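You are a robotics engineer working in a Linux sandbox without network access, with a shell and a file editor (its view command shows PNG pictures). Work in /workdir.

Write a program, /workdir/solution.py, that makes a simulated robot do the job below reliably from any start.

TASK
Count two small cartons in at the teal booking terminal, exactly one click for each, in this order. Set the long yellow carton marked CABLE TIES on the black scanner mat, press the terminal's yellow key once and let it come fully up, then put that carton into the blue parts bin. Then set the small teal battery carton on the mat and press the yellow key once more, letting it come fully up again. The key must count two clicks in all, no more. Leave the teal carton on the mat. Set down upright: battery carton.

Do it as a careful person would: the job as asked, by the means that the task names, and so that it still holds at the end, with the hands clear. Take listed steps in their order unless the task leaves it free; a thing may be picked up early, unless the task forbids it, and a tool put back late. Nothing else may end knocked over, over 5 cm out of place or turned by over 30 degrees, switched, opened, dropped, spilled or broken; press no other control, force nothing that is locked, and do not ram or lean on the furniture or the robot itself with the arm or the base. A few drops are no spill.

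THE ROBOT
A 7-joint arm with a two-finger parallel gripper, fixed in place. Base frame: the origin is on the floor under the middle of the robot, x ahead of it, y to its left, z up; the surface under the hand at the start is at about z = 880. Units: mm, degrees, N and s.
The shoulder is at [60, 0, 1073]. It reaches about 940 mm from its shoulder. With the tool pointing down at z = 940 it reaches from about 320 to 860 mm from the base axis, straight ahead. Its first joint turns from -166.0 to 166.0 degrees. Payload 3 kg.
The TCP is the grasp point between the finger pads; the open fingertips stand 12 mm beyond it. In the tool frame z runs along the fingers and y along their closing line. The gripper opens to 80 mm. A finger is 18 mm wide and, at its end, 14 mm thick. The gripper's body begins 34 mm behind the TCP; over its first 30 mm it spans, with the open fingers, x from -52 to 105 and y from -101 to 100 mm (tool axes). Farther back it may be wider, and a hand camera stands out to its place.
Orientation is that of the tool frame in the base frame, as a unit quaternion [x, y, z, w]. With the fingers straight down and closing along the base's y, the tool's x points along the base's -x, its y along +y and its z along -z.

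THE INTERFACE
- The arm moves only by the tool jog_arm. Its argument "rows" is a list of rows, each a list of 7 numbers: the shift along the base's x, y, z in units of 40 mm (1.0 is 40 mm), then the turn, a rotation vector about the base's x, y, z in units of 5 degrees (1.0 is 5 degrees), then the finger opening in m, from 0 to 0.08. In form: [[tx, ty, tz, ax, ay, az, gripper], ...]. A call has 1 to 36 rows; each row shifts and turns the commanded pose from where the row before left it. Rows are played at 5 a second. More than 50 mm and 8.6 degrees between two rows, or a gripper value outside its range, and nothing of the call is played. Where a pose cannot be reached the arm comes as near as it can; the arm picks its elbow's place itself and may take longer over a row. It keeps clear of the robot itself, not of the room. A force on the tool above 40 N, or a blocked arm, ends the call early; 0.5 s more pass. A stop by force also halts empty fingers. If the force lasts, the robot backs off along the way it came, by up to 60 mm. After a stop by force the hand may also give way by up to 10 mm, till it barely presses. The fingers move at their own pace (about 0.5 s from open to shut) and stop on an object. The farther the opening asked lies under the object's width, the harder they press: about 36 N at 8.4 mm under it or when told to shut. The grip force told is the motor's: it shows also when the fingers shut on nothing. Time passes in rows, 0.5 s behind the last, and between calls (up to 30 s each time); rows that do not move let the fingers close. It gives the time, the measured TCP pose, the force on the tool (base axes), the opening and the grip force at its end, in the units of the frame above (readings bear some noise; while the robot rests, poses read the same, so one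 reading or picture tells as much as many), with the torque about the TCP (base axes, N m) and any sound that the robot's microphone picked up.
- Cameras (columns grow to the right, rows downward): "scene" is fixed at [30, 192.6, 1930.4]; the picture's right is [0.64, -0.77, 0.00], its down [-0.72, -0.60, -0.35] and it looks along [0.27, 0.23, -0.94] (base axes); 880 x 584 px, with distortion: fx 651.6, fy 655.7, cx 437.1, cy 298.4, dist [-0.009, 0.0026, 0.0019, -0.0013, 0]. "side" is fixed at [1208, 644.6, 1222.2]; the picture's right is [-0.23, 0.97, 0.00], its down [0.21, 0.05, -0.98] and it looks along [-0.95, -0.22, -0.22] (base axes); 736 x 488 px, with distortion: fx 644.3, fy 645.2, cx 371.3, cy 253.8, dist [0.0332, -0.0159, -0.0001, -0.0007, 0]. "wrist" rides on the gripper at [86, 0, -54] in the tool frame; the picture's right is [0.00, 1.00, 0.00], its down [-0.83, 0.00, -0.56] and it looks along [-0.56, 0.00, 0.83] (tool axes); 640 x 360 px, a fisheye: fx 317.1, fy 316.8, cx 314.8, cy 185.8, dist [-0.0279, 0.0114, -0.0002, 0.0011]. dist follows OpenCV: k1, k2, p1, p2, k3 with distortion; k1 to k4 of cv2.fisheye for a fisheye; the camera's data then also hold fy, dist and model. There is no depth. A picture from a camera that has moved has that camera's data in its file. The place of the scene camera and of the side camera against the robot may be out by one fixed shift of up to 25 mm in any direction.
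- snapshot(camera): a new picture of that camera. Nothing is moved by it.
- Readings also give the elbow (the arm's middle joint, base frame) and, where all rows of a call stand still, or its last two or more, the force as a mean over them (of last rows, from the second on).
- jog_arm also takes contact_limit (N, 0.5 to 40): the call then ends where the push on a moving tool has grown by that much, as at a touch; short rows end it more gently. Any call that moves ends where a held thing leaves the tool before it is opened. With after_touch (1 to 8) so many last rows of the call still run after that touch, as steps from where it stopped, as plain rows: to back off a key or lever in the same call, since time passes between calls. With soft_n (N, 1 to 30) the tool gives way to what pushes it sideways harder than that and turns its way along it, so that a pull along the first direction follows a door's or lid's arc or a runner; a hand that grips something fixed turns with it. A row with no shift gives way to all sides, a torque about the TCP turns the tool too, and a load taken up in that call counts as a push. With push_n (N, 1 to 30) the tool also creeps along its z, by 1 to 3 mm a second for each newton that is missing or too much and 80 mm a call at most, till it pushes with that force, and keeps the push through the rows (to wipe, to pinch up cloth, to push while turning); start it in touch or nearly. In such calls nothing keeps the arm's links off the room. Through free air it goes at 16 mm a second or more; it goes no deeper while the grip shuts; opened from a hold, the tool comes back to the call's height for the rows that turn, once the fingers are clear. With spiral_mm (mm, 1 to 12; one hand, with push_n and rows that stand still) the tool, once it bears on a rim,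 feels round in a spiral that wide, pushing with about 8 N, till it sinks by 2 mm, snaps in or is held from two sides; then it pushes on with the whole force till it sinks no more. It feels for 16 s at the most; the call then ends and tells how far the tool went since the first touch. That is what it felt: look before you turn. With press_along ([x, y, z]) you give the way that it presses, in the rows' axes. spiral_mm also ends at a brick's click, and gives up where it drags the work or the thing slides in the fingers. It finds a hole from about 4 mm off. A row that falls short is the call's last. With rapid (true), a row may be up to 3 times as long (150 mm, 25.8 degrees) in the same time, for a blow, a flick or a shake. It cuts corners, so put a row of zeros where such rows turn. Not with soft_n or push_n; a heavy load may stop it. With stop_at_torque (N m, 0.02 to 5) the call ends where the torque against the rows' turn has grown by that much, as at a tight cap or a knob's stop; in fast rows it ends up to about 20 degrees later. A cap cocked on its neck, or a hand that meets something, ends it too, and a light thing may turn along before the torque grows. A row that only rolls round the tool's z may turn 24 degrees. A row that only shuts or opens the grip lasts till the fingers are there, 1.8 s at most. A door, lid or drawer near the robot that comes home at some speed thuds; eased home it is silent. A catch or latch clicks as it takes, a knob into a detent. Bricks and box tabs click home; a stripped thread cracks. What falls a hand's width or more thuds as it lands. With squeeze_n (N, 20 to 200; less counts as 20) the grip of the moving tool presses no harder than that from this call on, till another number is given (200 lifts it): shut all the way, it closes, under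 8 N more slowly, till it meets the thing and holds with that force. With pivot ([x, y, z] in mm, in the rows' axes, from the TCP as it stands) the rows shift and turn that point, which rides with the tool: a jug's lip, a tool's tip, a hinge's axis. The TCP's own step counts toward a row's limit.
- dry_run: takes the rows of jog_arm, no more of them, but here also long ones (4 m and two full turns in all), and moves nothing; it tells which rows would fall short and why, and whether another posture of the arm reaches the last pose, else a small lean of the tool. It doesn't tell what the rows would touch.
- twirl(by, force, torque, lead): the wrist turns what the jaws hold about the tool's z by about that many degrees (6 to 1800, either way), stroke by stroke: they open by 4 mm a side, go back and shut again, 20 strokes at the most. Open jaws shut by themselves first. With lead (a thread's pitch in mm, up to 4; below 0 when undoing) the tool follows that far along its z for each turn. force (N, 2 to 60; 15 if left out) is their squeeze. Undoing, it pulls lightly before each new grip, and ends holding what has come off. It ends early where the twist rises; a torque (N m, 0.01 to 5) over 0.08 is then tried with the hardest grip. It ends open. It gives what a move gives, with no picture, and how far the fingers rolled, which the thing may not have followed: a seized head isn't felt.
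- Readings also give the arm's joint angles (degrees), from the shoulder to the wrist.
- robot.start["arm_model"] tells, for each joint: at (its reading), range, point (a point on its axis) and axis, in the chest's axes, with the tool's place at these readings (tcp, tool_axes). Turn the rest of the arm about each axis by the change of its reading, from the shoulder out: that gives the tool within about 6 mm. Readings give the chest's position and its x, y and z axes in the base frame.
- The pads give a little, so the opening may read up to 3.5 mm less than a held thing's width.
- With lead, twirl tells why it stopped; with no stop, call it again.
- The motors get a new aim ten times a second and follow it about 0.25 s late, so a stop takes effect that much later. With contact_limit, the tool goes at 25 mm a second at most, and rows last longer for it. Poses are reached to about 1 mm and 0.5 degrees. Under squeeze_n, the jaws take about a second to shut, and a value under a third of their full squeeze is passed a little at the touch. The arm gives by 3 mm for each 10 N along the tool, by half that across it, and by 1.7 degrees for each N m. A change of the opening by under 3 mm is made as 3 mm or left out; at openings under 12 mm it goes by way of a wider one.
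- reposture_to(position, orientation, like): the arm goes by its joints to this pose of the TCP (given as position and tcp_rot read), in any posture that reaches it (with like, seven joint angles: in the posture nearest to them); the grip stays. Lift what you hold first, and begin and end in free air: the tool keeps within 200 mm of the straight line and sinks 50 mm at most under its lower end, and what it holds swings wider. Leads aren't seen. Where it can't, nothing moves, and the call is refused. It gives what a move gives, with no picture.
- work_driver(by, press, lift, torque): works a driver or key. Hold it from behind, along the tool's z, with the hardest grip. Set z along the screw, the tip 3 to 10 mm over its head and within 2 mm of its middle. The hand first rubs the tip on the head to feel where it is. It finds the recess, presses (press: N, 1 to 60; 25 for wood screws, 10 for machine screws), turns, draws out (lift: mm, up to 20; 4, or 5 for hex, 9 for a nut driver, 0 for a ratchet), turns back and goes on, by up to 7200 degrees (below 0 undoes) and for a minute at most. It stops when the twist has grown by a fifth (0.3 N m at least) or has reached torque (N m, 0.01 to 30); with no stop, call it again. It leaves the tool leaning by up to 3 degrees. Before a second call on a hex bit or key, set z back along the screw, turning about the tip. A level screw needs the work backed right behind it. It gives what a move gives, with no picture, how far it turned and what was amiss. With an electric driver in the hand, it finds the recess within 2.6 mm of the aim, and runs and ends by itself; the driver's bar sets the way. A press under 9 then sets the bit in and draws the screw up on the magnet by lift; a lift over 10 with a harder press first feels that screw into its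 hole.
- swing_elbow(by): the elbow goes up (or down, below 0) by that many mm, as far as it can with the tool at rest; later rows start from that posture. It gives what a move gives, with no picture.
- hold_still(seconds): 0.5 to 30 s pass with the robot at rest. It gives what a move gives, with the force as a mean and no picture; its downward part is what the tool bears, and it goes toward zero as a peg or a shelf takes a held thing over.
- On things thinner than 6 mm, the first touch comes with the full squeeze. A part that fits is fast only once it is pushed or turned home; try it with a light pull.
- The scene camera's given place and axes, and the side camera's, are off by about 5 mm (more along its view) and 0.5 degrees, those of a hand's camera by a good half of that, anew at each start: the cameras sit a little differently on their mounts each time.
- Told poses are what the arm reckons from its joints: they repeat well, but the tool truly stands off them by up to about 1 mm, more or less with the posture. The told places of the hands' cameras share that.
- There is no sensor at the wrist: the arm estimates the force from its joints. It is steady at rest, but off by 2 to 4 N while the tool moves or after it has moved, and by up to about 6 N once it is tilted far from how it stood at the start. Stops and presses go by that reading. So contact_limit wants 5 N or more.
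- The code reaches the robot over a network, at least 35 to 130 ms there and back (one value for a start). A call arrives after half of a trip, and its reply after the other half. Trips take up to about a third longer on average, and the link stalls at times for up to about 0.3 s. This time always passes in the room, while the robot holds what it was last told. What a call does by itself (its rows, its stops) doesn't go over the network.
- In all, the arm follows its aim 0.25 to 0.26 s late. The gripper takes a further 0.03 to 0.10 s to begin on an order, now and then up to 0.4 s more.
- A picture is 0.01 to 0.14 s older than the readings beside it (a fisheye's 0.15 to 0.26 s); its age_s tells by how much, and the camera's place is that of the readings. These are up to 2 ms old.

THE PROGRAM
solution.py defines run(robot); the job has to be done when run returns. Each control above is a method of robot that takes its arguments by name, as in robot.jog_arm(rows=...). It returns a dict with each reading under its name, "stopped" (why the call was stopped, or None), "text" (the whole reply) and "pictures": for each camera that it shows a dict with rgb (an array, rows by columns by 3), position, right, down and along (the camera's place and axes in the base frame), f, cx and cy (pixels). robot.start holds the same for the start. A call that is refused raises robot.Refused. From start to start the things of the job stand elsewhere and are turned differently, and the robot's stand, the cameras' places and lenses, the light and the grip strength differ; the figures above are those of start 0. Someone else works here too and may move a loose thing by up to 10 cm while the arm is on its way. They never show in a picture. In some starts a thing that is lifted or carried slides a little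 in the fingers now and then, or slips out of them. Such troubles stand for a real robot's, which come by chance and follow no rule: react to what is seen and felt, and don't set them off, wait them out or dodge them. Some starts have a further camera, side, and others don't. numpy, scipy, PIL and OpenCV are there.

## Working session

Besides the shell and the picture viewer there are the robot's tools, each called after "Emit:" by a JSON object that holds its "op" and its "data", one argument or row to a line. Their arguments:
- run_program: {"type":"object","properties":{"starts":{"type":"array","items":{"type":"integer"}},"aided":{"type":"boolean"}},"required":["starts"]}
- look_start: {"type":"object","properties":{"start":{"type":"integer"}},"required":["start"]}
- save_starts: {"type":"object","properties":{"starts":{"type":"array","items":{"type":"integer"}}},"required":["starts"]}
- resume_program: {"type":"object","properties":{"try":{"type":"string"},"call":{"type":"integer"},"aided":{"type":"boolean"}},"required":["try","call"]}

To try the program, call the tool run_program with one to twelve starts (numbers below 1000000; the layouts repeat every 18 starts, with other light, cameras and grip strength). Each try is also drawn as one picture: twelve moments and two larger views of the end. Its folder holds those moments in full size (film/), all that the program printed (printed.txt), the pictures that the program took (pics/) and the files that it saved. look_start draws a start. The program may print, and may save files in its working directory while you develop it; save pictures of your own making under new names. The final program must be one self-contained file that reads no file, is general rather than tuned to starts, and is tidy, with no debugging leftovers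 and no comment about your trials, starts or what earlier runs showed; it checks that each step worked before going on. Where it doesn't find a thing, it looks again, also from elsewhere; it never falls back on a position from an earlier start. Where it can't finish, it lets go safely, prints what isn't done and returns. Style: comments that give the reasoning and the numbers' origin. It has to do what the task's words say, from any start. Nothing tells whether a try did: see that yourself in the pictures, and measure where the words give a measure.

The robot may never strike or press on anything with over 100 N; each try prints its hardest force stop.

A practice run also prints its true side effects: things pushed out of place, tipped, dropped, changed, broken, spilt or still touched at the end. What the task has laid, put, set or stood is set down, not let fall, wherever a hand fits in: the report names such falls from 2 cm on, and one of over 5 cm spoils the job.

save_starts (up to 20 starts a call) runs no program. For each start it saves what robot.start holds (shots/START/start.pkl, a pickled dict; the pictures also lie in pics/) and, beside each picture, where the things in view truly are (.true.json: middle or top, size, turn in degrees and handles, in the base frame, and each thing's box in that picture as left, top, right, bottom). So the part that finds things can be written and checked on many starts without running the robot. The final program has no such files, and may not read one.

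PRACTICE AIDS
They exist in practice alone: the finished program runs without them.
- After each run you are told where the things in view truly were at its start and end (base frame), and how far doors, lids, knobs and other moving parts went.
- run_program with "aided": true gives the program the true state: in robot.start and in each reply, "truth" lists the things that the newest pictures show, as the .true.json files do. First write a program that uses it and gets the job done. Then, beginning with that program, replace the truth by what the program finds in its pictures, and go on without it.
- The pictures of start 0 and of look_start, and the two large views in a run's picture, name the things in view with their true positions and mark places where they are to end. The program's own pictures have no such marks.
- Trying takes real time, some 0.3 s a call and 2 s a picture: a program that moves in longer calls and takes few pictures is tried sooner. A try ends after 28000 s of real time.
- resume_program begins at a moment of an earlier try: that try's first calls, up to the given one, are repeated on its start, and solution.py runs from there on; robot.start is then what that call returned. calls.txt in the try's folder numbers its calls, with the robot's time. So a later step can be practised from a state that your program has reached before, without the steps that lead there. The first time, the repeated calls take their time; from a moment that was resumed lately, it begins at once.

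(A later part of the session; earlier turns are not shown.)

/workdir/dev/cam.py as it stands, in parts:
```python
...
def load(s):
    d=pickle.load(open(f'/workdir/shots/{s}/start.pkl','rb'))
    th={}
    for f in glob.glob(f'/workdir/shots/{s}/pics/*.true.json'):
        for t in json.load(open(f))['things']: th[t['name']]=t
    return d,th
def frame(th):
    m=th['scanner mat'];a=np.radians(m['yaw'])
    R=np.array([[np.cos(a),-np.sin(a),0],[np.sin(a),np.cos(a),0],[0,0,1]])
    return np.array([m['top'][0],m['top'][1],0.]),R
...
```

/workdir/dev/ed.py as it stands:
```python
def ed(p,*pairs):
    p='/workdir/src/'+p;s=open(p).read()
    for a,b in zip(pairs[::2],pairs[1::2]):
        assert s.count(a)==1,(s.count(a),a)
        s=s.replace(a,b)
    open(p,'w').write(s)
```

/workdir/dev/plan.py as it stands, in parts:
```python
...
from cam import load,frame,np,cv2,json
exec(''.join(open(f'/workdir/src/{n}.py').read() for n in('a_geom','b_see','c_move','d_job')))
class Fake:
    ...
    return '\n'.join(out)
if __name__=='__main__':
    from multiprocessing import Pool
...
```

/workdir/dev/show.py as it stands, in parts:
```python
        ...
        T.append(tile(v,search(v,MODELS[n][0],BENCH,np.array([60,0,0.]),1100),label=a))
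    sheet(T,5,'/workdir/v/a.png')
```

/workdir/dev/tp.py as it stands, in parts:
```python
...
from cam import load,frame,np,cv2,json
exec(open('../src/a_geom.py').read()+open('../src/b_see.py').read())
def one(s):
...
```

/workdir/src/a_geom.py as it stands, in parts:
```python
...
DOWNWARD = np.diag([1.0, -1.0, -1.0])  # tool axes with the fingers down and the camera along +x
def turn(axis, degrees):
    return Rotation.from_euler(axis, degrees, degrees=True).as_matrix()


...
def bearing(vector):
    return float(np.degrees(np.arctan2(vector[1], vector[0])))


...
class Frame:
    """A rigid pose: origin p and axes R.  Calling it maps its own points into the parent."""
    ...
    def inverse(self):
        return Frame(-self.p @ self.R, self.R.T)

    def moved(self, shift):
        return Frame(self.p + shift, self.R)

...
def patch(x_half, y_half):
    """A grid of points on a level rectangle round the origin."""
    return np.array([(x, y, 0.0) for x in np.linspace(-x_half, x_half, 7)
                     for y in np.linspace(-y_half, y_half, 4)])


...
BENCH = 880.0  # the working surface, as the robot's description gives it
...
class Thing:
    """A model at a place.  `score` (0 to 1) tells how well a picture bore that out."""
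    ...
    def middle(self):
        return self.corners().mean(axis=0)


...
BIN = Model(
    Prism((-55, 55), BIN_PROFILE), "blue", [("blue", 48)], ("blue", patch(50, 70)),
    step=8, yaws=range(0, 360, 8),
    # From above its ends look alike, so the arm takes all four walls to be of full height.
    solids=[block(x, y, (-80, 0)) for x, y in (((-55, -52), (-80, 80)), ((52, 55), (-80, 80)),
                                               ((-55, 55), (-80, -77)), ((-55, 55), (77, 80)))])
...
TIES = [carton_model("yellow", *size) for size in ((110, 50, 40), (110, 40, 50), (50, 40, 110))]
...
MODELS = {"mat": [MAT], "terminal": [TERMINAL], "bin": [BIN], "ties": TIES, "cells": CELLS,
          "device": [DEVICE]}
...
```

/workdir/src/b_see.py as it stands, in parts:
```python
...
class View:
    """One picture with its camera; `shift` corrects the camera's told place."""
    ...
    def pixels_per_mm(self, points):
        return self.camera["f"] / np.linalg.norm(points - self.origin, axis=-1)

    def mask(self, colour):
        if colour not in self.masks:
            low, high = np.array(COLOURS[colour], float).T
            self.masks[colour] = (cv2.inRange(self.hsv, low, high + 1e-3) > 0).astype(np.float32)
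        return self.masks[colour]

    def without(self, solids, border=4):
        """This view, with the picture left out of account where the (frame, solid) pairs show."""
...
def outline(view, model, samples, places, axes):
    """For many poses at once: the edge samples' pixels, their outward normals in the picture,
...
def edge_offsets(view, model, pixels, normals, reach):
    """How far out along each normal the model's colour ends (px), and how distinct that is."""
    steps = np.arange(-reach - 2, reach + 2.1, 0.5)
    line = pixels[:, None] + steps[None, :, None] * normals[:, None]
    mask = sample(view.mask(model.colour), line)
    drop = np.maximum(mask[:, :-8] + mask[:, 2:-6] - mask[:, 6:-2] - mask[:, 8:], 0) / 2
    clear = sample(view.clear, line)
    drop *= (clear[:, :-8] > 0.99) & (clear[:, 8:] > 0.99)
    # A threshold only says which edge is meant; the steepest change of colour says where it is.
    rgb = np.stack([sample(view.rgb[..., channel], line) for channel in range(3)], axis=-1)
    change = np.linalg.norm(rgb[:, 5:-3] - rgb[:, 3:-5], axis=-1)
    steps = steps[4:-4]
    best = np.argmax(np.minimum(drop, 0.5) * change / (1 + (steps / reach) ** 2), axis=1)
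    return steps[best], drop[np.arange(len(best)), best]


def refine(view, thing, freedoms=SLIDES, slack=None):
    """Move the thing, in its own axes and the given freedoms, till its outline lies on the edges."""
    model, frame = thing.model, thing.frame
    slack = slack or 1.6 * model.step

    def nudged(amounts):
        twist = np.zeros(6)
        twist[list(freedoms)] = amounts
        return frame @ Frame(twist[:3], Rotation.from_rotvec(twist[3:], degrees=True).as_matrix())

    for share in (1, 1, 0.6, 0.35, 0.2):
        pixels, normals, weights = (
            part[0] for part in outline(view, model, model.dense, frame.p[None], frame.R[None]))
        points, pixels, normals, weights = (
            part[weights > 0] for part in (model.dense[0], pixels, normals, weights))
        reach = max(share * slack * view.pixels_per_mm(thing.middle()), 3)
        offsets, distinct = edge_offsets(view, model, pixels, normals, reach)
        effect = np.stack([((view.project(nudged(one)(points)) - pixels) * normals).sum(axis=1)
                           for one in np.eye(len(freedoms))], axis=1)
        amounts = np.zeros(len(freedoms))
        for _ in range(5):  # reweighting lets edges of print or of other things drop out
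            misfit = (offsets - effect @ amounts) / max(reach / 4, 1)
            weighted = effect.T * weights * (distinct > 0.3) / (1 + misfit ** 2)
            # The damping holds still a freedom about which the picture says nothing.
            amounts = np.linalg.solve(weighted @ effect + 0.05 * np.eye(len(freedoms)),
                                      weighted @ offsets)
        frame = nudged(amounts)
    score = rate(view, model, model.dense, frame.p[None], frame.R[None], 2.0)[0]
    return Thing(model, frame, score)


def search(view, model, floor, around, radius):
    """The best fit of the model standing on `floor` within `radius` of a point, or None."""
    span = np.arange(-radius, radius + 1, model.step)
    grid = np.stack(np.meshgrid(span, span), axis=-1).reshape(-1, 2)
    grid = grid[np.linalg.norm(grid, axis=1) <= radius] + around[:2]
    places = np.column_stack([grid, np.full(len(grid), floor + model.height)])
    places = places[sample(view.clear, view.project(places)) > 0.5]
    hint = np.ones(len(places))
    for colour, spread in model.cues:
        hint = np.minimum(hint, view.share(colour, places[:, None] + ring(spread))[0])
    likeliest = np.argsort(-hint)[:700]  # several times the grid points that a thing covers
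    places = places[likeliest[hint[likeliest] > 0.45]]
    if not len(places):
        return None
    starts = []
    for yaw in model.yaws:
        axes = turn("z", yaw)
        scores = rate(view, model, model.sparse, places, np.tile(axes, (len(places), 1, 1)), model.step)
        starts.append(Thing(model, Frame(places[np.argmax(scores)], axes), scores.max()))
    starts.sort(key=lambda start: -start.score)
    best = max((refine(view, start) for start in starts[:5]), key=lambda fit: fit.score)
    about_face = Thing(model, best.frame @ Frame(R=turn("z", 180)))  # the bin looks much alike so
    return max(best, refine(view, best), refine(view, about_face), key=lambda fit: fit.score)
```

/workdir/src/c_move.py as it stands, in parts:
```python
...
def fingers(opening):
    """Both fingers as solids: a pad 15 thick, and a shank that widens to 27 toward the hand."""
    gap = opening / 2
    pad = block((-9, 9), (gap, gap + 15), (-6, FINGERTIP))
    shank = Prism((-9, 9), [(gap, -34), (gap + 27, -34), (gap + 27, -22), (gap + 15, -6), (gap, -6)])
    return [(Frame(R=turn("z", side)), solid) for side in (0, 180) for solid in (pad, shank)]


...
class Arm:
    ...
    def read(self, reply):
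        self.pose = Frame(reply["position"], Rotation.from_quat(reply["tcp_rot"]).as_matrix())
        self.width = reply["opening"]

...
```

```bash
cd /workdir; head -130 runs/009_start1/printed.txt | cut -c1-230
cat > dev/lg.py <<'E'
"""lg.py RUN i j k ... | a-b : logged pictures with the fits drawn"""
import sys,pickle,glob
from cam import np,cv2
exec(''.join(open(f'/workdir/src/{n}.py').read() for n in('a_geom','b_see','c_move','d_job')))
def log(run): return pickle.load(open(glob.glob(f'/workdir/runs/{int(run):03d}_*/log.pkl')[0],'rb'))
def pic(e,i,extra=()):
    v=View(e['pic']);im=cv2.cvtColor(np.asarray(e['pic']['rgb']),cv2.COLOR_RGB2BGR).copy()
    for f in [Thing(MODELS[mi[0]][mi[1]],Frame(p,R),s) for k,mi,p,R,s in e['fits']]+list(extra):
        px,_,w=(a[0] for a in outline(v,f.model,f.model.dense,f.frame.p[None],f.frame.R[None]))
        for q in px[w>0]: cv2.circle(im,(int(q[0]),int(q[1])),1,(0,0,255),-1)
    im=cv2.resize(im,(640,360)) if im.shape[1]!=640 else im
    cv2.putText(im,f"#{i} t{e['t']:.0f} "+' '.join(f'{f[0]}:{f[4]:.2f}' for f in e['fits']),(4,18),0,.6,(255,0,255),2);return im
def sheet(T,cols=3,out='/workdir/v/a.png'):
    while len(T)%cols:T.append(np.zeros_like(T[0]))
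    im=np.vstack([np.hstack(T[i:i+cols]) for i in range(0,len(T),cols)]);k=min(1,1500/im.shape[1])
    cv2.imwrite(out,cv2.resize(im,None,fx=k,fy=k,interpolation=cv2.INTER_AREA))
if __name__=='__main__':
    L=log(sys.argv[1]);I=[]
    for a in sys.argv[2:]:
        I+=list(range(int(a.split('-')[0]),int(a.split('-')[1])+1)) if '-' in a else [int(a)]
    sheet([pic(L[i],i) for i in I],3 if len(I)<=12 else 4)
E
cd dev; python3 lg.py 9 0-23
```

```text
   0.0 find radi #-1 ('mat', 0) s0.92 [304.2, 566.9, 884.0] [-0.8, 0.0, 0.0]
   0.0 find radi #-1 ('terminal', 0) s0.85 [71.5, 648.1, 942.0] [-0.4, 0.0, 0.0]
   0.0 find radi #-1 ('bin', 0) s0.97 [586.0, 526.4, 960.0] [-0.1, 0.0, 0.0]
   4.4 jog n15  -> [197.3, 353.9, 1200.3] err0.8 F[0.2, 1.6, -0.4] w80.1 g0.0 q[80, -36, -9, 135, -6, 76, 5]  
   4.4 find fish #0 ('mat', 0) s0.95 [319.4, 575.5, 884.0] [-0.1, 0.0, 0.0]
   4.4 find fish #0 ('terminal', 0) s0.89 [89.8, 653.1, 942.0] [-0.3, 0.0, 0.0]
   4.4 find fish #0 ('bin', 0) s0.86 [597.7, 536.4, 960.0] [-0.9, 0.0, 0.0] TRUE [600.0, 540.0, 920.0] y180.0 t0
   4.4 find fish #0 ('ties', 0) s0.95 [89.6, 426.4, 920.0] [96.8, 0.0, 0.0] TRUE [89.0, 429.0, 900.0] y-84.0 t0
   4.4 find radi #0 ('ties', 0) s1.00 [86.6, 424.1, 920.0] [95.2, 0.0, 0.0] TRUE [89.0, 429.0, 900.0] y-84.0 t0
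   4.4 find fish #0 ('cells', 0) s0.84 [439.8, 355.3, 934.0] [111.7, 0.0, 0.0] TRUE [443.0, 358.0, 907.0] y-69.0 t0
   4.4 find radi #0 ('cells', 0) s0.98 [444.1, 349.8, 934.0] [110.4, 0.0, 0.0] TRUE [443.0, 358.0, 907.0] y-69.0 t0
   4.4 find fish #0 ('device', 0) s0.73 [-100.6, 375.1, 930.0] [0.8, 0.0, 0.0]
   4.4 find radi #0 ('device', 0) s1.00 [-106.1, 372.0, 930.0] [-0.8, 0.0, 0.0]
   4.4 choose to look from: [88.0, 409.0, 1015.0] [275.0, 0.0, 0.0] tw-9 sp355
  10.4 jog n10  -> [86.9, 409.8, 1016.0] err1.2 F[0.5, 1.7, 0.5] w80.1 g0.1 q[91, -20, -5, 148, -2, 52, -7]  
  10.4 find fish #1 ('ties', 0) s0.97 [89.6, 425.4, 920.0] [96.7, 0.0, 0.0] TRUE [89.0, 429.0, 900.0] y-84.0 t0
  10.4 choose to grip the CABLE TIES carton: [90.0, 425.0, 904.0] [277.0, 0.0, 0.0] tw-11 sp341
  12.4 jog n4  -> [90.1, 425.6, 953.6] err0.6 F[0.0, -1.7, -0.1] w80.1 g0.1 q[90, -10, -5, 150, -1, 40, -10]  
  12.4   confirm #2 ('ties', 0) s0.97 [89.1, 429.1, 920.0] [96.5, 0.0, 0.0] TRUE [89.0, 429.0, 900.0] y-84.0 t0 gap 3.7
  15.0 jog n4 {'contact_limit': 7} -> [90.0, 425.4, 904.6] err0.7 F[0.0, 0.0, 0.3] w80.1 g0.0 q[90, -3, -4, 151, -1, 32, -10]  
  15.0   confirm #3 ('ties', 0) s0.57 [87.8, 428.8, 920.0] [98.8, 0.0, 0.0] TRUE [89.0, 429.0, 900.0] y-84.0 t0 gap 3.9
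  17.4 jog n1 {'squeeze_n': 20} -> [89.9, 425.3, 904.7] err0.3 F[1.8, -0.3, 0.9] w49.5 g17.1 q[90, -3, -4, 151, -1, 32, -10]  
  17.4   take_over #4 ('ties', 0) s0.50 [86.3, 428.9, 920.0] [101.9, 0.0, 0.0] TRUE [89.0, 429.0, 900.0] y-83.0 t0 gap 5.2
  17.4 take_over load [-0.1, 0.0, -15.3] [180.0, 0.1, 180.0] eye [0. 0. 0.]
  18.6 jog n3  -> [89.6, 425.3, 936.1] err0.7 F[0.1, 0.0, -3.0] w49.5 g17.2 q[89, -8, -3, 150, -1, 38, -10]  
  18.6 find radi #5 ('cells', 0) s0.98 [444.1, 349.8, 934.0] [110.3, 0.0, 0.0] TRUE [443.0, 358.0, 907.0] y-69.0 t0
  18.6 find radi #5 ('bin', 0) s0.79 [603.2, 533.3, 960.0] [-0.1, 0.0, 0.0] TRUE [600.0, 540.0, 920.0] y180.0 t0
  18.6 choose onto the mat: [319.0, 525.0, 909.0] [240.0, -0.0, 0.0] tw4 sp500
  22.6 jog n12  -> [319.8, 525.7, 940.5] err0.7 F[-0.9, -0.5, -1.1] w49.5 g17.2 q[80, 16, -17, 118, 6, 46, 0]  
  22.6   check_load #6 ('ties', 0) s0.53 [321.9, 529.4, 953.2] [59.8, 0.7, -0.3] TRUE [322.0, 529.0, 936.0] y-120.0 t0 gap 4.9
  22.6 choose onto the mat: [317.0, 507.0, 911.0] [240.0, 1.0, 0.0] tw3 sp480
  24.4 jog n2  -> [316.2, 506.5, 943.6] err1.2 F[1.6, -0.6, 0.5] w49.5 g16.9 q[80, 13, -17, 123, 6, 44, -1]  
  28.4 jog n14 {'contact_limit': 7} -> [317.8, 507.2, 908.4] err3.2 F[-0.7, -1.8, 0.2] w49.5 g16.9 q[79, 17, -16, 124, 7, 40, -2]  stopped in row 14: the force on the tool changed by as much as was ask
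  29.4 jog n1 {'squeeze_n': 20} -> [317.8, 507.1, 908.4] err0.1 F[-0.8, -1.1, -0.7] w70.6 g0.0 q[79, 17, -16, 124, 7, 40, -2]  
  30.5 jog n3  -> [317.3, 506.9, 954.0] err1.0 F[-2.1, 0.5, -2.1] w70.6 g0.1 q[79, 12, -16, 122, 5, 46, 0]  
  30.5 choose to look from: [304.0, 480.0, 1011.0] [243.0, 12.0, 0.0] tw0 sp428
  31.9 jog n4  -> [304.5, 480.2, 1010.7] err0.7 F[-0.2, 0.8, -0.6] w70.6 g0.2 q[79, -2, -16, 135, -1, 35, 1]  
  31.9 find fish #7 ('ties', 0) s0.99 [318.8, 508.4, 924.0] [59.9, 0.0, 0.0] TRUE [320.0, 510.0, 904.0] y-120.0 t0
  31.9 find radi #8 ('ties', 2) s0.74 [316.5, 505.6, 994.0] [62.6, 0.0, 0.0] TRUE [320.0, 510.0, 904.0] y-120.0 t0
  36.8 jog n1 {'squeeze_n': 20} -> [304.6, 480.3, 1010.5] err0.2 F[-0.2, 1.0, -0.6] w0.0 g13.9 q[79, -2, -16, 135, -1, 36, 1]  
  36.8 choose to the key: [90.0, 649.0, 953.0] [270.0, 21.0, 0.0] tw-2 sp497
  40.0 jog n13  -> [90.1, 627.0, 1014.1] err1.0 F[-0.3, 0.9, -0.6] w0.0 g13.7 q[88, 9, 0, 123, 2, 28, -4]  
  40.0   measure_key #9 ('terminal', 0) s0.89 [89.3, 654.5, 942.0] [-0.1, 0.0, 0.0] gap 1.5
  40.0 choose to the key: [90.0, 649.0, 953.0] [270.0, 21.0, 0.0] tw-3 sp497
  41.0 jog n2  -> [90.4, 626.9, 1014.2] err0.7 F[-0.5, 0.8, -0.5] w0.0 g13.5 q[88, 9, 0, 123, 2, 28, -4]  
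  42.4 jog n4  -> [89.9, 644.5, 963.7] err0.7 F[-0.8, 0.6, 1.7] w0.0 g14.3 q[91, 17, -4, 121, 5, 22, -6]  
  48.0 jog n23 {'contact_limit': 12, 'after_touch': 2} -> [89.5, 646.6, 959.1] err6.6 F[-1.5, 1.4, -0.8] w0.0 g13.3 q[91, 17, -4, 120, 4, 22, -6] click, click 
  49.4 jog n4  -> [90.1, 626.6, 1013.8] err0.2 F[-1.2, 1.2, -0.5] w0.0 g13.4 q[91, 9, -4, 123, 3, 28, -5]  
press 12 True 0.15600869 ['chest axes: [[1.0, 0.0, 0.0], [0.0, 1.0, 0.0], [0.0, 0.0, 1.0]]', 'heard: click, click']
  49.4 choose to look from: [563.0, 502.0, 1105.0] [225.0, 0.0, 0.0] tw0 sp667
  55.8 jog n28  -> [562.4, 502.6, 1104.3] err1.4 F[-2.0, 0.5, -0.7] w0.0 g13.7 q[61, 32, -24, 71, 12, 80, -6]  
  55.8 find fish #12 ('bin', 0) s0.64 [599.5, 535.3, 960.0] [-4.3, 0.0, 0.0] TRUE [600.0, 540.0, 920.0] y180.0 t0
  57.2 jog n1 {'squeeze_n': 20} -> [562.7, 501.5, 1104.7] err1.2 F[-2.2, -0.2, 0.2] w80.1 g0.1 q[61, 32, -24, 71, 12, 80, -6]  
  57.2 choose to look from: [301.0, 475.0, 1084.0] [243.0, 12.0, 0.0] tw0 sp448
  60.4 jog n13  -> [300.7, 474.9, 1084.0] err0.4 F[-0.4, 1.0, 0.1] w80.1 g0.0 q[76, -9, -12, 130, -3, 47, 3]  
  60.4 find fish #13 ('ties', 0) s0.97 [318.2, 507.6, 924.0] [-120.2, 0.0, 0.0] TRUE [320.0, 510.0, 904.0] y-120.0 t0
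  60.4 choose to look from: [302.0, 477.0, 1014.0] [243.0, 12.0, 0.0] tw0 sp425
  62.3 jog n4  -> [302.5, 477.2, 1013.8] err0.4 F[-0.9, -0.4, -1.1] w80.1 g0.0 q[75, -3, -12, 135, -1, 36, 1]  
  62.3 find fish #14 ('ties', 0) s0.98 [318.2, 507.7, 924.0] [59.9, 0.0, 0.0] TRUE [320.0, 510.0, 904.0] y-120.0 t0
  62.3 choose to grip the CABLE TIES carton: [318.0, 508.0, 919.0] [240.0, 0.0, 0.0] tw3 sp485
  64.7 jog n4  -> [317.7, 508.0, 957.6] err0.7 F[0.5, -1.5, 1.3] w80.1 g0.0 q[79, 12, -16, 121, 4, 48, 0]  
  64.7   confirm #15 ('ties', 0) s0.97 [319.3, 509.6, 924.0] [59.7, 0.0, 0.0] TRUE [320.0, 510.0, 904.0] y-120.0 t0 gap 2.1
  66.9 jog n3 {'contact_limit': 7} -> [319.1, 507.5, 919.1] err0.9 F[-0.2, -1.2, -0.4] w80.1 g0.0 q[78, 16, -15, 122, 6, 43, -1]  
  66.9   confirm #16 ('ties', 0) s0.73 [319.4, 510.8, 924.0] [60.2, 0.0, 0.0] TRUE [320.0, 510.0, 904.0] y-120.0 t0 gap 3.3
  69.3 jog n1 {'squeeze_n': 20} -> [319.1, 507.4, 919.3] err0.3 F[0.3, -0.3, 1.1] w49.3 g16.2 q[78, 16, -15, 122, 6, 42, -1]  
  69.3   take_over #17 ('ties', 0) s0.55 [319.9, 510.6, 924.0] [61.5, 0.0, 0.0] TRUE [320.0, 510.0, 904.0] y-120.0 t0 gap 3.3
  69.3 take_over load [-3.2, 0.0, -4.7] [180.0, 0.0, 180.0] eye [ 0.  -0.9  0. ]
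  70.5 jog n3  -> [318.9, 507.4, 951.4] err0.2 F[-0.7, 0.8, -3.1] w49.3 g16.8 q[78, 13, -15, 122, 4, 46, 0]  
  70.5 find radi #18 ('cells', 0) s0.98 [444.1, 349.8, 934.0] [110.3, 0.0, 0.0] TRUE [443.0, 358.0, 907.0] y-69.0 t0
  70.5 find radi #18 ('bin', 0) s0.78 [603.3, 533.1, 960.0] [-0.3, 0.0, 0.0] TRUE [600.0, 540.0, 920.0] y180.0 t0
  70.5 choose into the bin: [600.0, 535.0, 948.0] [266.0, -0.0, 0.0] tw-41 sp677
  75.8 jog n18  -> [600.3, 535.6, 1004.3] err1.3 F[1.2, -0.6, -3.1] w49.3 g16.5 q[55, 46, -18, 61, 14, 75, -46]  
  75.8   check_load #19 ('ties', 0) s0.51 [600.6, 539.7, 1005.6] [85.4, -0.2, 0.3] TRUE [601.0, 539.0, 989.0] y-94.0 t1 gap 3.6
  75.8   confirm #20 ('bin', 0) s0.71 [604.5, 535.9, 960.0] [-4.7, 0.0, 0.0] TRUE [600.0, 540.0, 920.0] y180.0 t0 gap 5.0
  75.8 choose into the bin: [605.0, 536.0, 948.0] [265.0, -0.0, 0.0] tw-41 sp681
  77.0 jog n2  -> [604.4, 535.5, 1005.9] err0.8 F[-0.7, 0.3, -1.4] w49.3 g16.8 q[55, 47, -18, 59, 13, 76, -46]  
  81.3 jog n13 {'contact_limit': 7} -> [604.5, 536.5, 948.6] err3.4 F[-1.4, -0.6, 5.3] w49.3 g16.5 q[55, 49, -17, 64, 13, 69, -47]  
  82.7 jog n1 {'squeeze_n': 20} -> [604.5, 536.5, 948.6] err0.1 F[-0.7, -0.3, 1.3] w56.3 g0.1 q[55, 49, -17, 64, 13, 69, -47]  
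  84.0 jog n4  -> [604.5, 536.1, 1002.6] err2.7 F[1.1, -0.9, -1.1] w56.3 g0.2 q[54, 47, -17, 60, 12, 75, -46]  
  84.0 choose to look from: [570.0, 502.0, 1105.0] [225.0, 0.0, 0.0] tw-0 sp672
  86.0 jog n7  -> [570.1, 501.9, 1104.9] err0.3 F[-1.4, 0.2, -1.3] w56.3 g0.1 q[60, 33, -23, 69, 13, 80, -6]  
  86.0 find fish bin None TRUE [602.0, 541.0, 920.0] y179.0 t0
  86.0 find fish bin None TRUE [602.0, 541.0, 920.0] y179.0 t0
  86.0 find fish bin None TRUE [602.0, 541.0, 920.0] y179.0 t0
  86.0 find radi bin None TRUE [602.0, 541.0, 920.0] y179.0 t0
  86.0 find radi bin None TRUE [602.0, 541.0, 920.0] y179.0 t0
  91.2 jog n19  -> [196.7, 354.9, 1199.8] err0.5 F[-0.3, 0.0, -0.9] w56.3 g0.1 q[81, -36, -9, 135, -6, 76, 6]  
  91.2 find fish #25 ('bin', 0) s0.54 [569.4, 514.1, 960.0] [86.7, 0.0, 0.0] TRUE [602.0, 541.0, 920.0] y179.0 t0
  91.2 choose to look from: [535.0, 480.0, 1105.0] [225.0, 0.0, 0.0] tw-0 sp634
  95.9 jog n18  -> [536.5, 480.1, 1104.7] err1.4 F[-1.5, 0.7, 1.0] w56.3 g0.0 q[66, 24, -27, 83, 11, 76, -7]  
  95.9 find fish bin None TRUE [602.0, 541.0, 920.0] y179.0 t0
  95.9 find fish bin None TRUE [602.0, 541.0, 920.0] y179.0 t0
  95.9 find fish bin None TRUE [602.0, 541.0, 920.0] y179.0 t0
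  95.9 find radi bin None TRUE [602.0, 541.0, 920.0] y179.0 t0
  95.9 find radi bin None TRUE [602.0, 541.0, 920.0] y179.0 t0
 100.8 jog n18  -> [196.8, 353.9, 1200.1] err0.6 F[-0.1, 0.9, 0.6] w56.3 g0.2 q[82, -37, -10, 135, -6, 76, 6]  
 100.8 find fish #30 ('bin', 0) s0.54 [568.3, 513.8, 960.0] [86.8, 0.0, 0.0] TRUE [602.0, 541.0, 920.0] y179.0 t0
 100.8 choose to look from: [534.0, 479.0, 1105.0] [225.0, 0.0, 0.0] tw-0 sp633
 105.5 jog n18  -> [535.4, 479.2, 1104.5] err1.4 F[1.2, 0.5, 0.6] w56.3 g0.0 q[68, 24, -28, 84, 11, 75, -7]  
 105.5 find fish bin None TRUE [602.0, 541.0, 920.0] y179.0 t0
 105.5 find fish bin None TRUE [602.0, 541.0, 920.0] y179.0 t0
 105.5 find fish bin None TRUE [602.0, 541.0, 920.0] y179.0 t0
 105.5 find radi bin None TRUE [602.0, 541.0, 920.0] y179.0 t0
 105.5 find radi bin None TRUE [602.0, 541.0, 920.0] y179.0 t0
 110.4 jog n18  -> [197.2, 353.6, 1201.4] err1.7 F[-0.9, 1.5, 0.0] w56.3 g0.1 q[83, -37, -11, 134, -7, 77, 7]  
 110.4 find fish #35 ('bin', 0) s0.53 [569.7, 513.8, 960.0] [86.9, 0.0, 0.0] TRUE [602.0, 541.0, 920.0] y179.0 t0
 110.4 choose to look from: [536.0, 479.0, 1105.0] [225.0, 0.0, 0.0] tw-0 sp634
 115.0 jog n18  -> [535.4, 480.7, 1104.7] err1.4 F[-0.8, 0.3, 1.7] w56.3 g0.1 q[68, 25, -29, 83, 12, 76, -7]  
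 115.0 find fish bin None TRUE [602.0, 541.0, 920.0] y179.0 t0
 115.0 find fish bin None TRUE [602.0, 541.0, 920.0] y179.0 t0
 115.0 find fish bin None TRUE [602.0, 541.0, 920.0] y179.0 t0
 115.0 find radi bin None TRUE [602.0, 541.0, 920.0] y179.0 t0
 115.0 find radi bin None TRUE [602.0, 541.0, 920.0] y179.0 t0
 119.9 jog n18  -> [195.8, 354.3, 1199.6] err1.2 F[1.3, 0.3, 0.5] w56.3 g0.0 q[84, -37, -11, 135, -8, 76, 7]  
 119.9 find fish #40 ('bin', 0) s0.53 [569.0, 514.2, 960.0] [86.6, 0.0, 0.0] TRUE [602.0, 541.0, 920.0] y179.0 t0
the parts bin cannot be made out; trying again
 119.9 choose to look from: [535.0, 480.0, 1105.0] [225.0, 0.0, 0.0] tw0 sp634
 124.6 jog n18  -> [535.1, 479.5, 1105.2] err0.4 F[-1.1, 0.1, -1.4] w56.3 g0.0 q[69, 24, -30, 83, 13, 75, -7]  
 124.6 find fish bin None TRUE [602.0, 541.0, 920.0] y179.0 t0
 124.6 find fish bin None TRUE [602.0, 541.0, 920.0] y179.0 t0
 124.6 find fish bin None TRUE [602.0, 541.0, 920.0] y179.0 t0
 124.6 find radi bin None TRUE [602.0, 541.0, 920.0] y179.0 t0
 124.6 find radi bin None TRUE [602.0, 541.0, 920.0] y179.0 t0
 129.6 jog n18  -> [197.1, 353.9, 1200.1] err0.6 F[-0.7, -0.1, -0.6] w56.3 g0.0 q[86, -37, -13, 135, -8, 77, 8]  
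 129.6 find fish #45 ('bin', 0) s0.54 [568.5, 514.0, 960.0] [86.4, 0.0, 0.0] TRUE [602.0, 541.0, 920.0] y179.0 t0
 129.6 choose to look from: [534.0, 480.0, 1105.0] [225.0, 0.0, 0.0] tw-0 sp634
 134.2 jog n18  -> [534.0, 480.6, 1104.8] err1.1 F[-0.8, -1.4, -0.5] w56.3 g0.0 q[70, 25, -31, 83, 13, 76, -7]  
 134.2 find fish bin None TRUE [602.0, 541.0, 920.0] y179.0 t0
 134.2 find fish bin None TRUE [602.0, 541.0, 920.0] y179.0 t0
 134.2 find fish bin None TRUE [602.0, 541.0, 920.0] y179.0 t0
```

View /workdir/v/a.png

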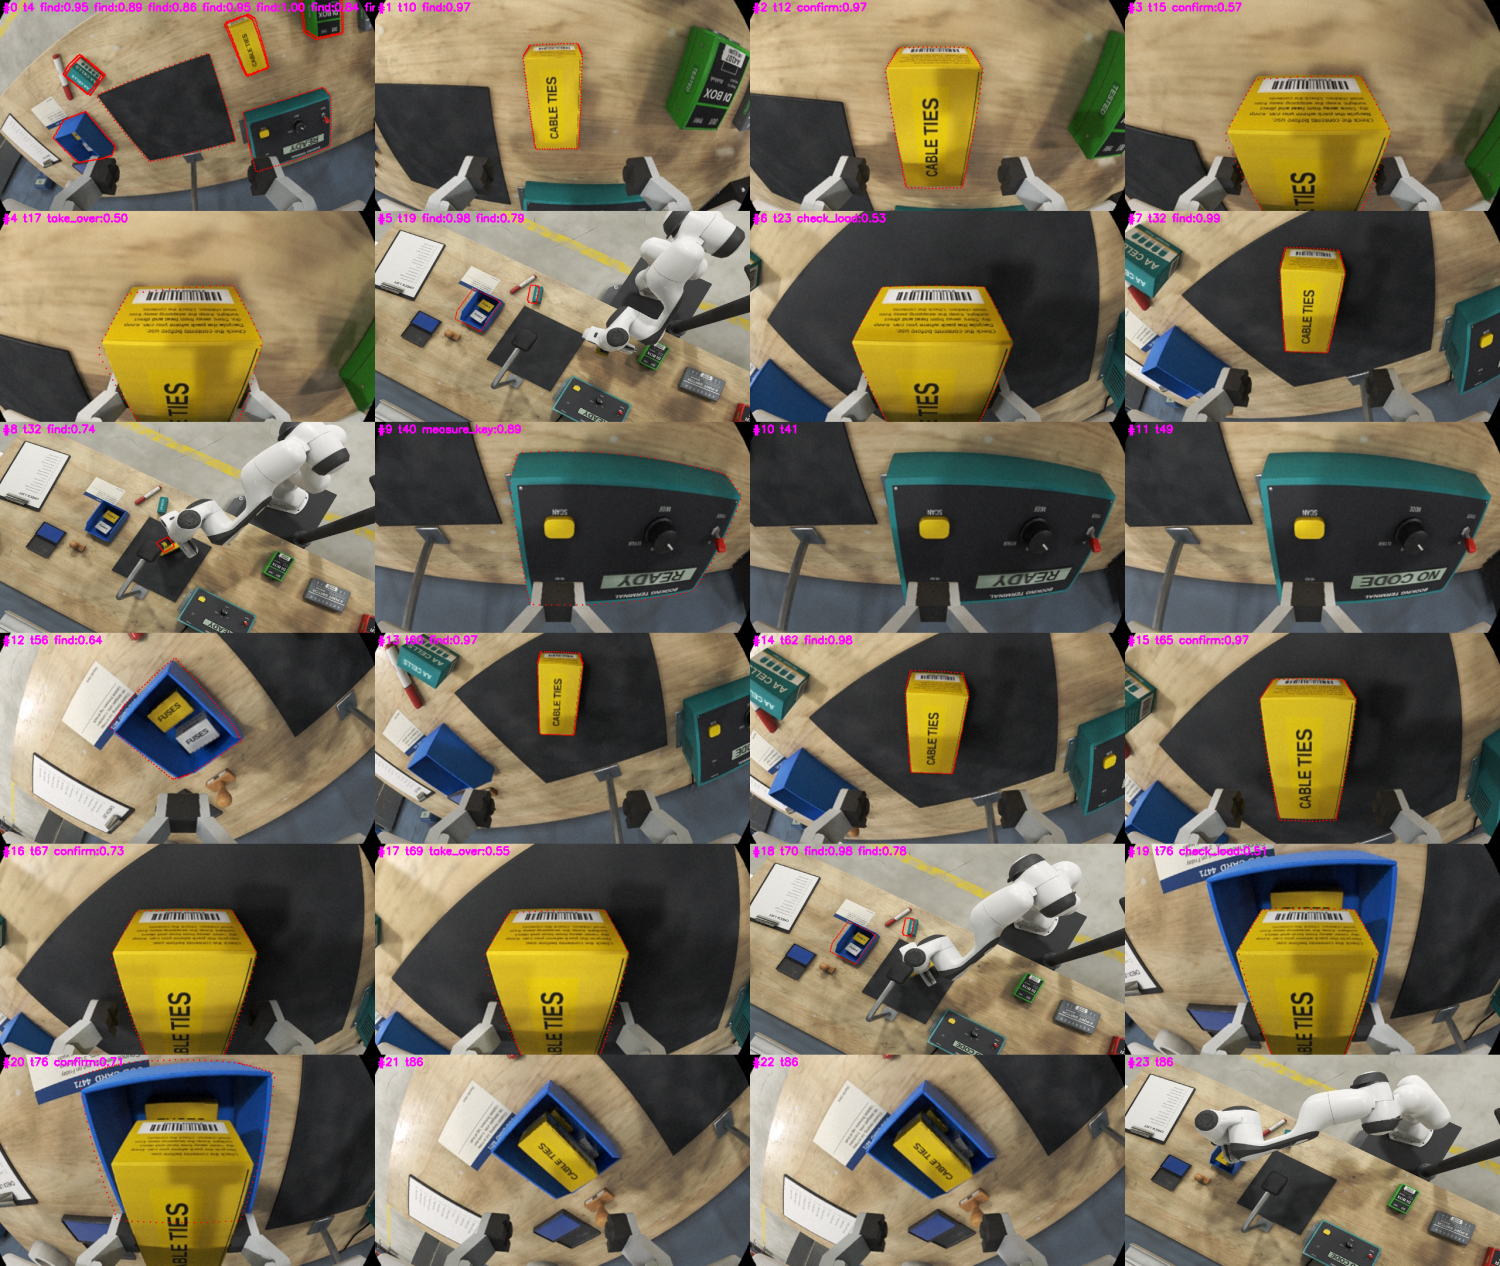

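```bash
cd /workdir/dev; python3 - <<'E'
from lg import *
L=log(9);T=[]
for i,c in((12,'blue'),(20,'blue'),(21,'blue'),(4,'yellow')):
    e=L[i];v=View(e['pic']);T.append(pic(e,i));m=v.mask(c)
    T.append(np.dstack([(m*255).astype(np.uint8),(v.hsv[...,1]*255).astype(np.uint8),(v.hsv[...,1]*255).astype(np.uint8)]))
sheet(T,2)
v=View(L[12]['pic'])
for n,(x,y) in dict(card=(222,128),card2=(212,142),rim=(262,90),inner=(300,80),inner2=(235,170),inner3=(385,160)).items():print(n,v.hsv[y,x].round(2),v.rgb[y,x].round(2))
v=View(L[20]['pic'])
for n,(x,y) in dict(card=(150,45),card2=(300,12),inner=(300,50),inner2=(170,120),inner3=(440,100)).items():print(n,v.hsv[y,x].round(2),v.rgb[y,x].round(2))
E
```

```text
card [215.34   0.59   0.83] [0.34 0.54 0.83]
card2 [215.21   0.5    0.84] [0.42 0.6  0.84]
rim [217.6    0.65   0.84] [0.29 0.5  0.84]
inner [218.66   0.75   0.75] [0.19 0.39 0.75]
inner2 [219.34   0.81   0.3 ] [0.06 0.14 0.3 ]
inner3 [218.46   0.74   0.72] [0.18 0.38 0.72]
card [2.2086e+02 1.3000e-01 7.2000e-01] [0.63 0.66 0.72]
card2 [29.96  0.27  0.59] [0.59 0.51 0.43]
inner [2.239e+02 8.000e-01 1.100e-01] [0.02 0.05 0.11]
inner2 [220.84   0.68   0.27] [0.08 0.14 0.27]
inner3 [218.44   0.84   0.5 ] [0.08 0.23 0.5 ]
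```

View /workdir/v/a.png

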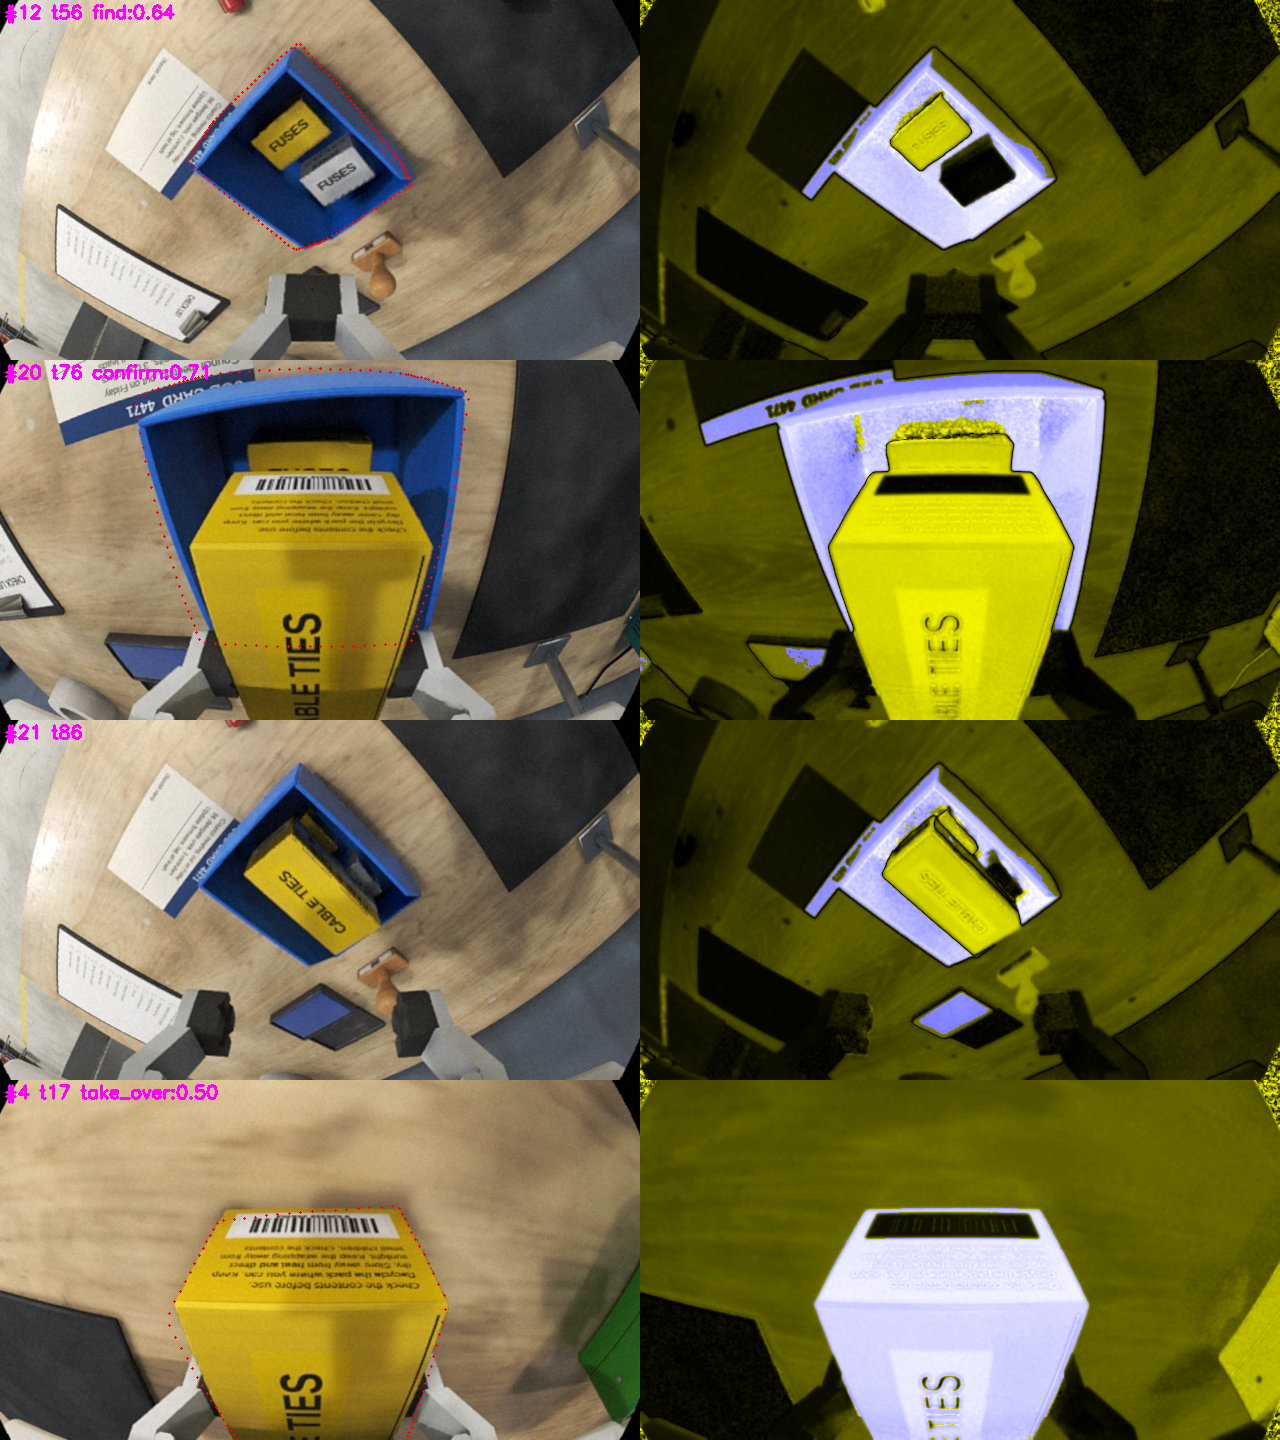

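```bash
cd /workdir/dev; python3 - <<'E'
from ed import ed
ed('b_see.py',
'''    steps = steps[4:-4]
    best = np.argmax(np.minimum(drop, 0.5) * change / (1 + (steps / reach) ** 2), axis=1)
    return steps[best], drop[np.arange(len(best)), best]
''','''    # Where the colour comes back farther out, the edge is most likely one of the print.
    beyond = np.maximum.accumulate(mask[:, :7:-1], axis=1)[:, ::-1]
    steps = steps[4:-4]
    merit = np.minimum(drop, 0.5) * change * (1 - 0.8 * beyond) / (1 + (steps / reach) ** 2)
    best = np.argmax(merit, axis=1)
    return steps[best], drop[np.arange(len(best)), best]


def consensus(effect, offsets, weights, tolerance):
    """The amounts of the freedoms (columns of `effect`) that explain most of the offsets.

    Edges of print and of neighbouring things are outliers, so guesses from a few samples each
    compete first.  The damping holds still a freedom about which the picture says nothing.
    """
    count, freedoms = effect.shape
    damping = 0.05 * np.eye(freedoms)
    if weights.sum() < 1:
        return np.zeros(freedoms)
    drawn = np.random.default_rng(0).choice(count, (120, freedoms + 1), p=weights / weights.sum())
    rows = effect[drawn].transpose(0, 2, 1)
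    guesses = np.linalg.solve(rows @ effect[drawn] + damping, rows @ offsets[drawn][..., None])[..., 0]
    support = 1 / (1 + ((offsets - guesses @ effect.T) / tolerance) ** 2) @ weights
    amounts = guesses[np.argmax(support - 0.01 * (guesses ** 2).sum(axis=1))]
    for _ in range(4):
        weighted = effect.T * weights / (1 + ((offsets - effect @ amounts) / tolerance) ** 2) ** 2
        amounts = np.linalg.solve(weighted @ effect + damping, weighted @ offsets)
    return amounts
''',
'''        amounts = np.zeros(len(freedoms))
        for _ in range(5):  # reweighting lets edges of print or of other things drop out
            misfit = (offsets - effect @ amounts) / max(reach / 4, 1)
            weighted = effect.T * weights * (distinct > 0.3) / (1 + misfit ** 2)
            # The damping holds still a freedom about which the picture says nothing.
            amounts = np.linalg.solve(weighted @ effect + 0.05 * np.eye(len(freedoms)),
                                      weighted @ offsets)
        frame = nudged(amounts)
''','''        # The models hold to about a millimetre, and an edge's place to a pixel or two.
        frame = nudged(consensus(effect, offsets, weights * (distinct > 0.3), max(scale, 1.5)))
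''',
'''        reach = max(share * slack * view.pixels_per_mm(thing.middle()), 3)
        offsets, distinct = edge_offsets(view, model, pixels, normals, reach)
''','''        scale = view.pixels_per_mm(thing.middle())
        offsets, distinct = edge_offsets(view, model, pixels, normals, max(share * slack * scale, 3))
''',
'for share in (1, 1, 0.6, 0.35, 0.2):','for share in (1, 1, 0.5, 0.3):')
ed('a_geom.py',
'''"blue", [("blue", 48)], ("blue", patch(50, 70)),''','''"blue", [("blue", 58)],
    ("blue", np.vstack([patch(50, 75)[:4], patch(50, 75)[-4:]])),''')
ed('b_see.py','hint[likeliest] > 0.45','hint[likeliest] > 0.35')
E
OMP_NUM_THREADS=1 python3 tp.py 0 78
python3 - <<'E'
from lg import *
L=log(9);T=[]
for i in (12,21,25):
    e=L[i];e['fits']=[];v=View(e['pic']);f=search(v,BIN,BENCH,np.array([600,540,0.]),130);print(i,f.score,f.frame.p,bearing(f.frame.R[:,0]));T.append(pic(e,i,[f]))
e=L[20];e['fits']=[];P=Frame(e['p'],e['R']);v=View(e['pic']).without([(P@Frame((-3,0,-4.7),DOWNWARD@turn('z',180)),TIES[0].shape)]+[(P@f,s) for f,s in fingers(50)],10)
f=refine(v,Thing(BIN,Frame((599,535,960),turn('z',-4))));print(f.score,f.frame.p,bearing(f.frame.R[:,0]));T.append(pic(e,20,[f]))
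for i in (3,4,6,16,17,19):
    e=L[i];k,mi,p,R,s=e['fits'][0];e['fits']=[];P=Frame(e['p'],e['R']);t=[t for t in e['truth'] if 'cable' in t['name']][0]
    tr=Frame(np.array(t['centre'])+[0,0,20],turn('z',t['yaw']))
    for fr in((0,1,5),(0,1,2),(0,2,4)):
        f=refine(View(e['pic']),Thing(TIES[0],tr.moved([2,-3,0]) if fr[1]==1 else tr@Frame((4,0,5),turn('y',5))),fr,slack=12);d=tr.inverse()@f.frame;print(i,fr,round(f.score,2),d.p.round(1),Rotation.from_matrix(d.R).as_rotvec(degrees=True).round(1))
    T.append(pic(e,i,[f]))
sheet(T,3)
E
```

```text
12 0.561565603830539 [599.61871812 535.29880492 960.        ] -4.425454629372921
21 0.4914479863785612 [603.95610234 536.10390008 960.        ] -5.277534356479801
25 0.7161271761059761 [587.93423985 527.09870665 960.        ] -1.2854362853236254
0.7168175303216638 [599.89468329 539.95888347 960.        ] -0.23114127379593513
3 (0, 1, 5) 0.66 [ 0.  -1.5  0. ] [0.  0.  3.4]
3 (0, 1, 2) 0.69 [ 0.   0.5 -1.5] [0. 0. 0.]
3 (0, 2, 4) 0.69 [-0.4  0.  -1.9] [ 0.  -1.7  0. ]
4 (0, 1, 5) 0.66 [-0.5 -1.8  0. ] [0.  0.  3.5]
4 (0, 1, 2) 0.69 [-0.5  0.5 -2.2] [0. 0. 0.]
4 (0, 2, 4) 0.7 [-0.5  0.  -2.5] [-0.  -0.9 -0. ]
6 (0, 1, 5) 0.66 [ 1.3 -1.7  0. ] [0.  0.  0.1]
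6 (0, 1, 2) 0.7 [-0.1 -0.3 -2.2] [0. 0. 0.]
6 (0, 2, 4) 0.7 [-0.1  0.  -2.3] [ 0.  -0.2  0. ]
16 (0, 1, 5) 0.74 [-0.4 -0.5  0. ] [ 0.   0.  -0.3]
16 (0, 1, 2) 0.77 [-0.3 -0.7 -1.4] [0. 0. 0.]
16 (0, 2, 4) 0.73 [ 0.3 -0.  -1.8] [0.  1.1 0. ]
17 (0, 1, 5) 0.77 [0.7 1.7 0. ] [ 0.   0.  -0.4]
17 (0, 1, 2) 0.77 [-0.5  0.5 -2.3] [0. 0. 0.]
17 (0, 2, 4) 0.79 [-0.5 -0.  -2.6] [ 0.  -0.8  0. ]
19 (0, 1, 5) 0.75 [0.7 0.4 0. ] [ 0.   0.  -0.4]
19 (0, 1, 2) 0.76 [-0.3 -0.6 -2. ] [0. 0. 0.]
19 (0, 2, 4) 0.77 [ 0.5 -0.  -2.4] [-0.   1.1  0. ]multiprocessing.pool.RemoteTraceback: 
"""
Traceback (most recent call last):
  File "/workdir/dev/tp.py", line 14, in one
    e=(f.frame.p-T[n][0])[:2];m=T[n][2];ey=(bearing(f.frame.R[:,0])-T[n][1]+m/2)%m-m/2
                 ~^^^
KeyError: 'device'
"""

The above exception was the direct cause of the following exception:

Traceback (most recent call last):
  File "/workdir/dev/tp.py", line 19, in <module>
    r=Pool(2).map(one,range(int(sys.argv[1]),int(sys.argv[2])));print('time',np.mean([t for _,t in r]))
KeyError: 'device'
```

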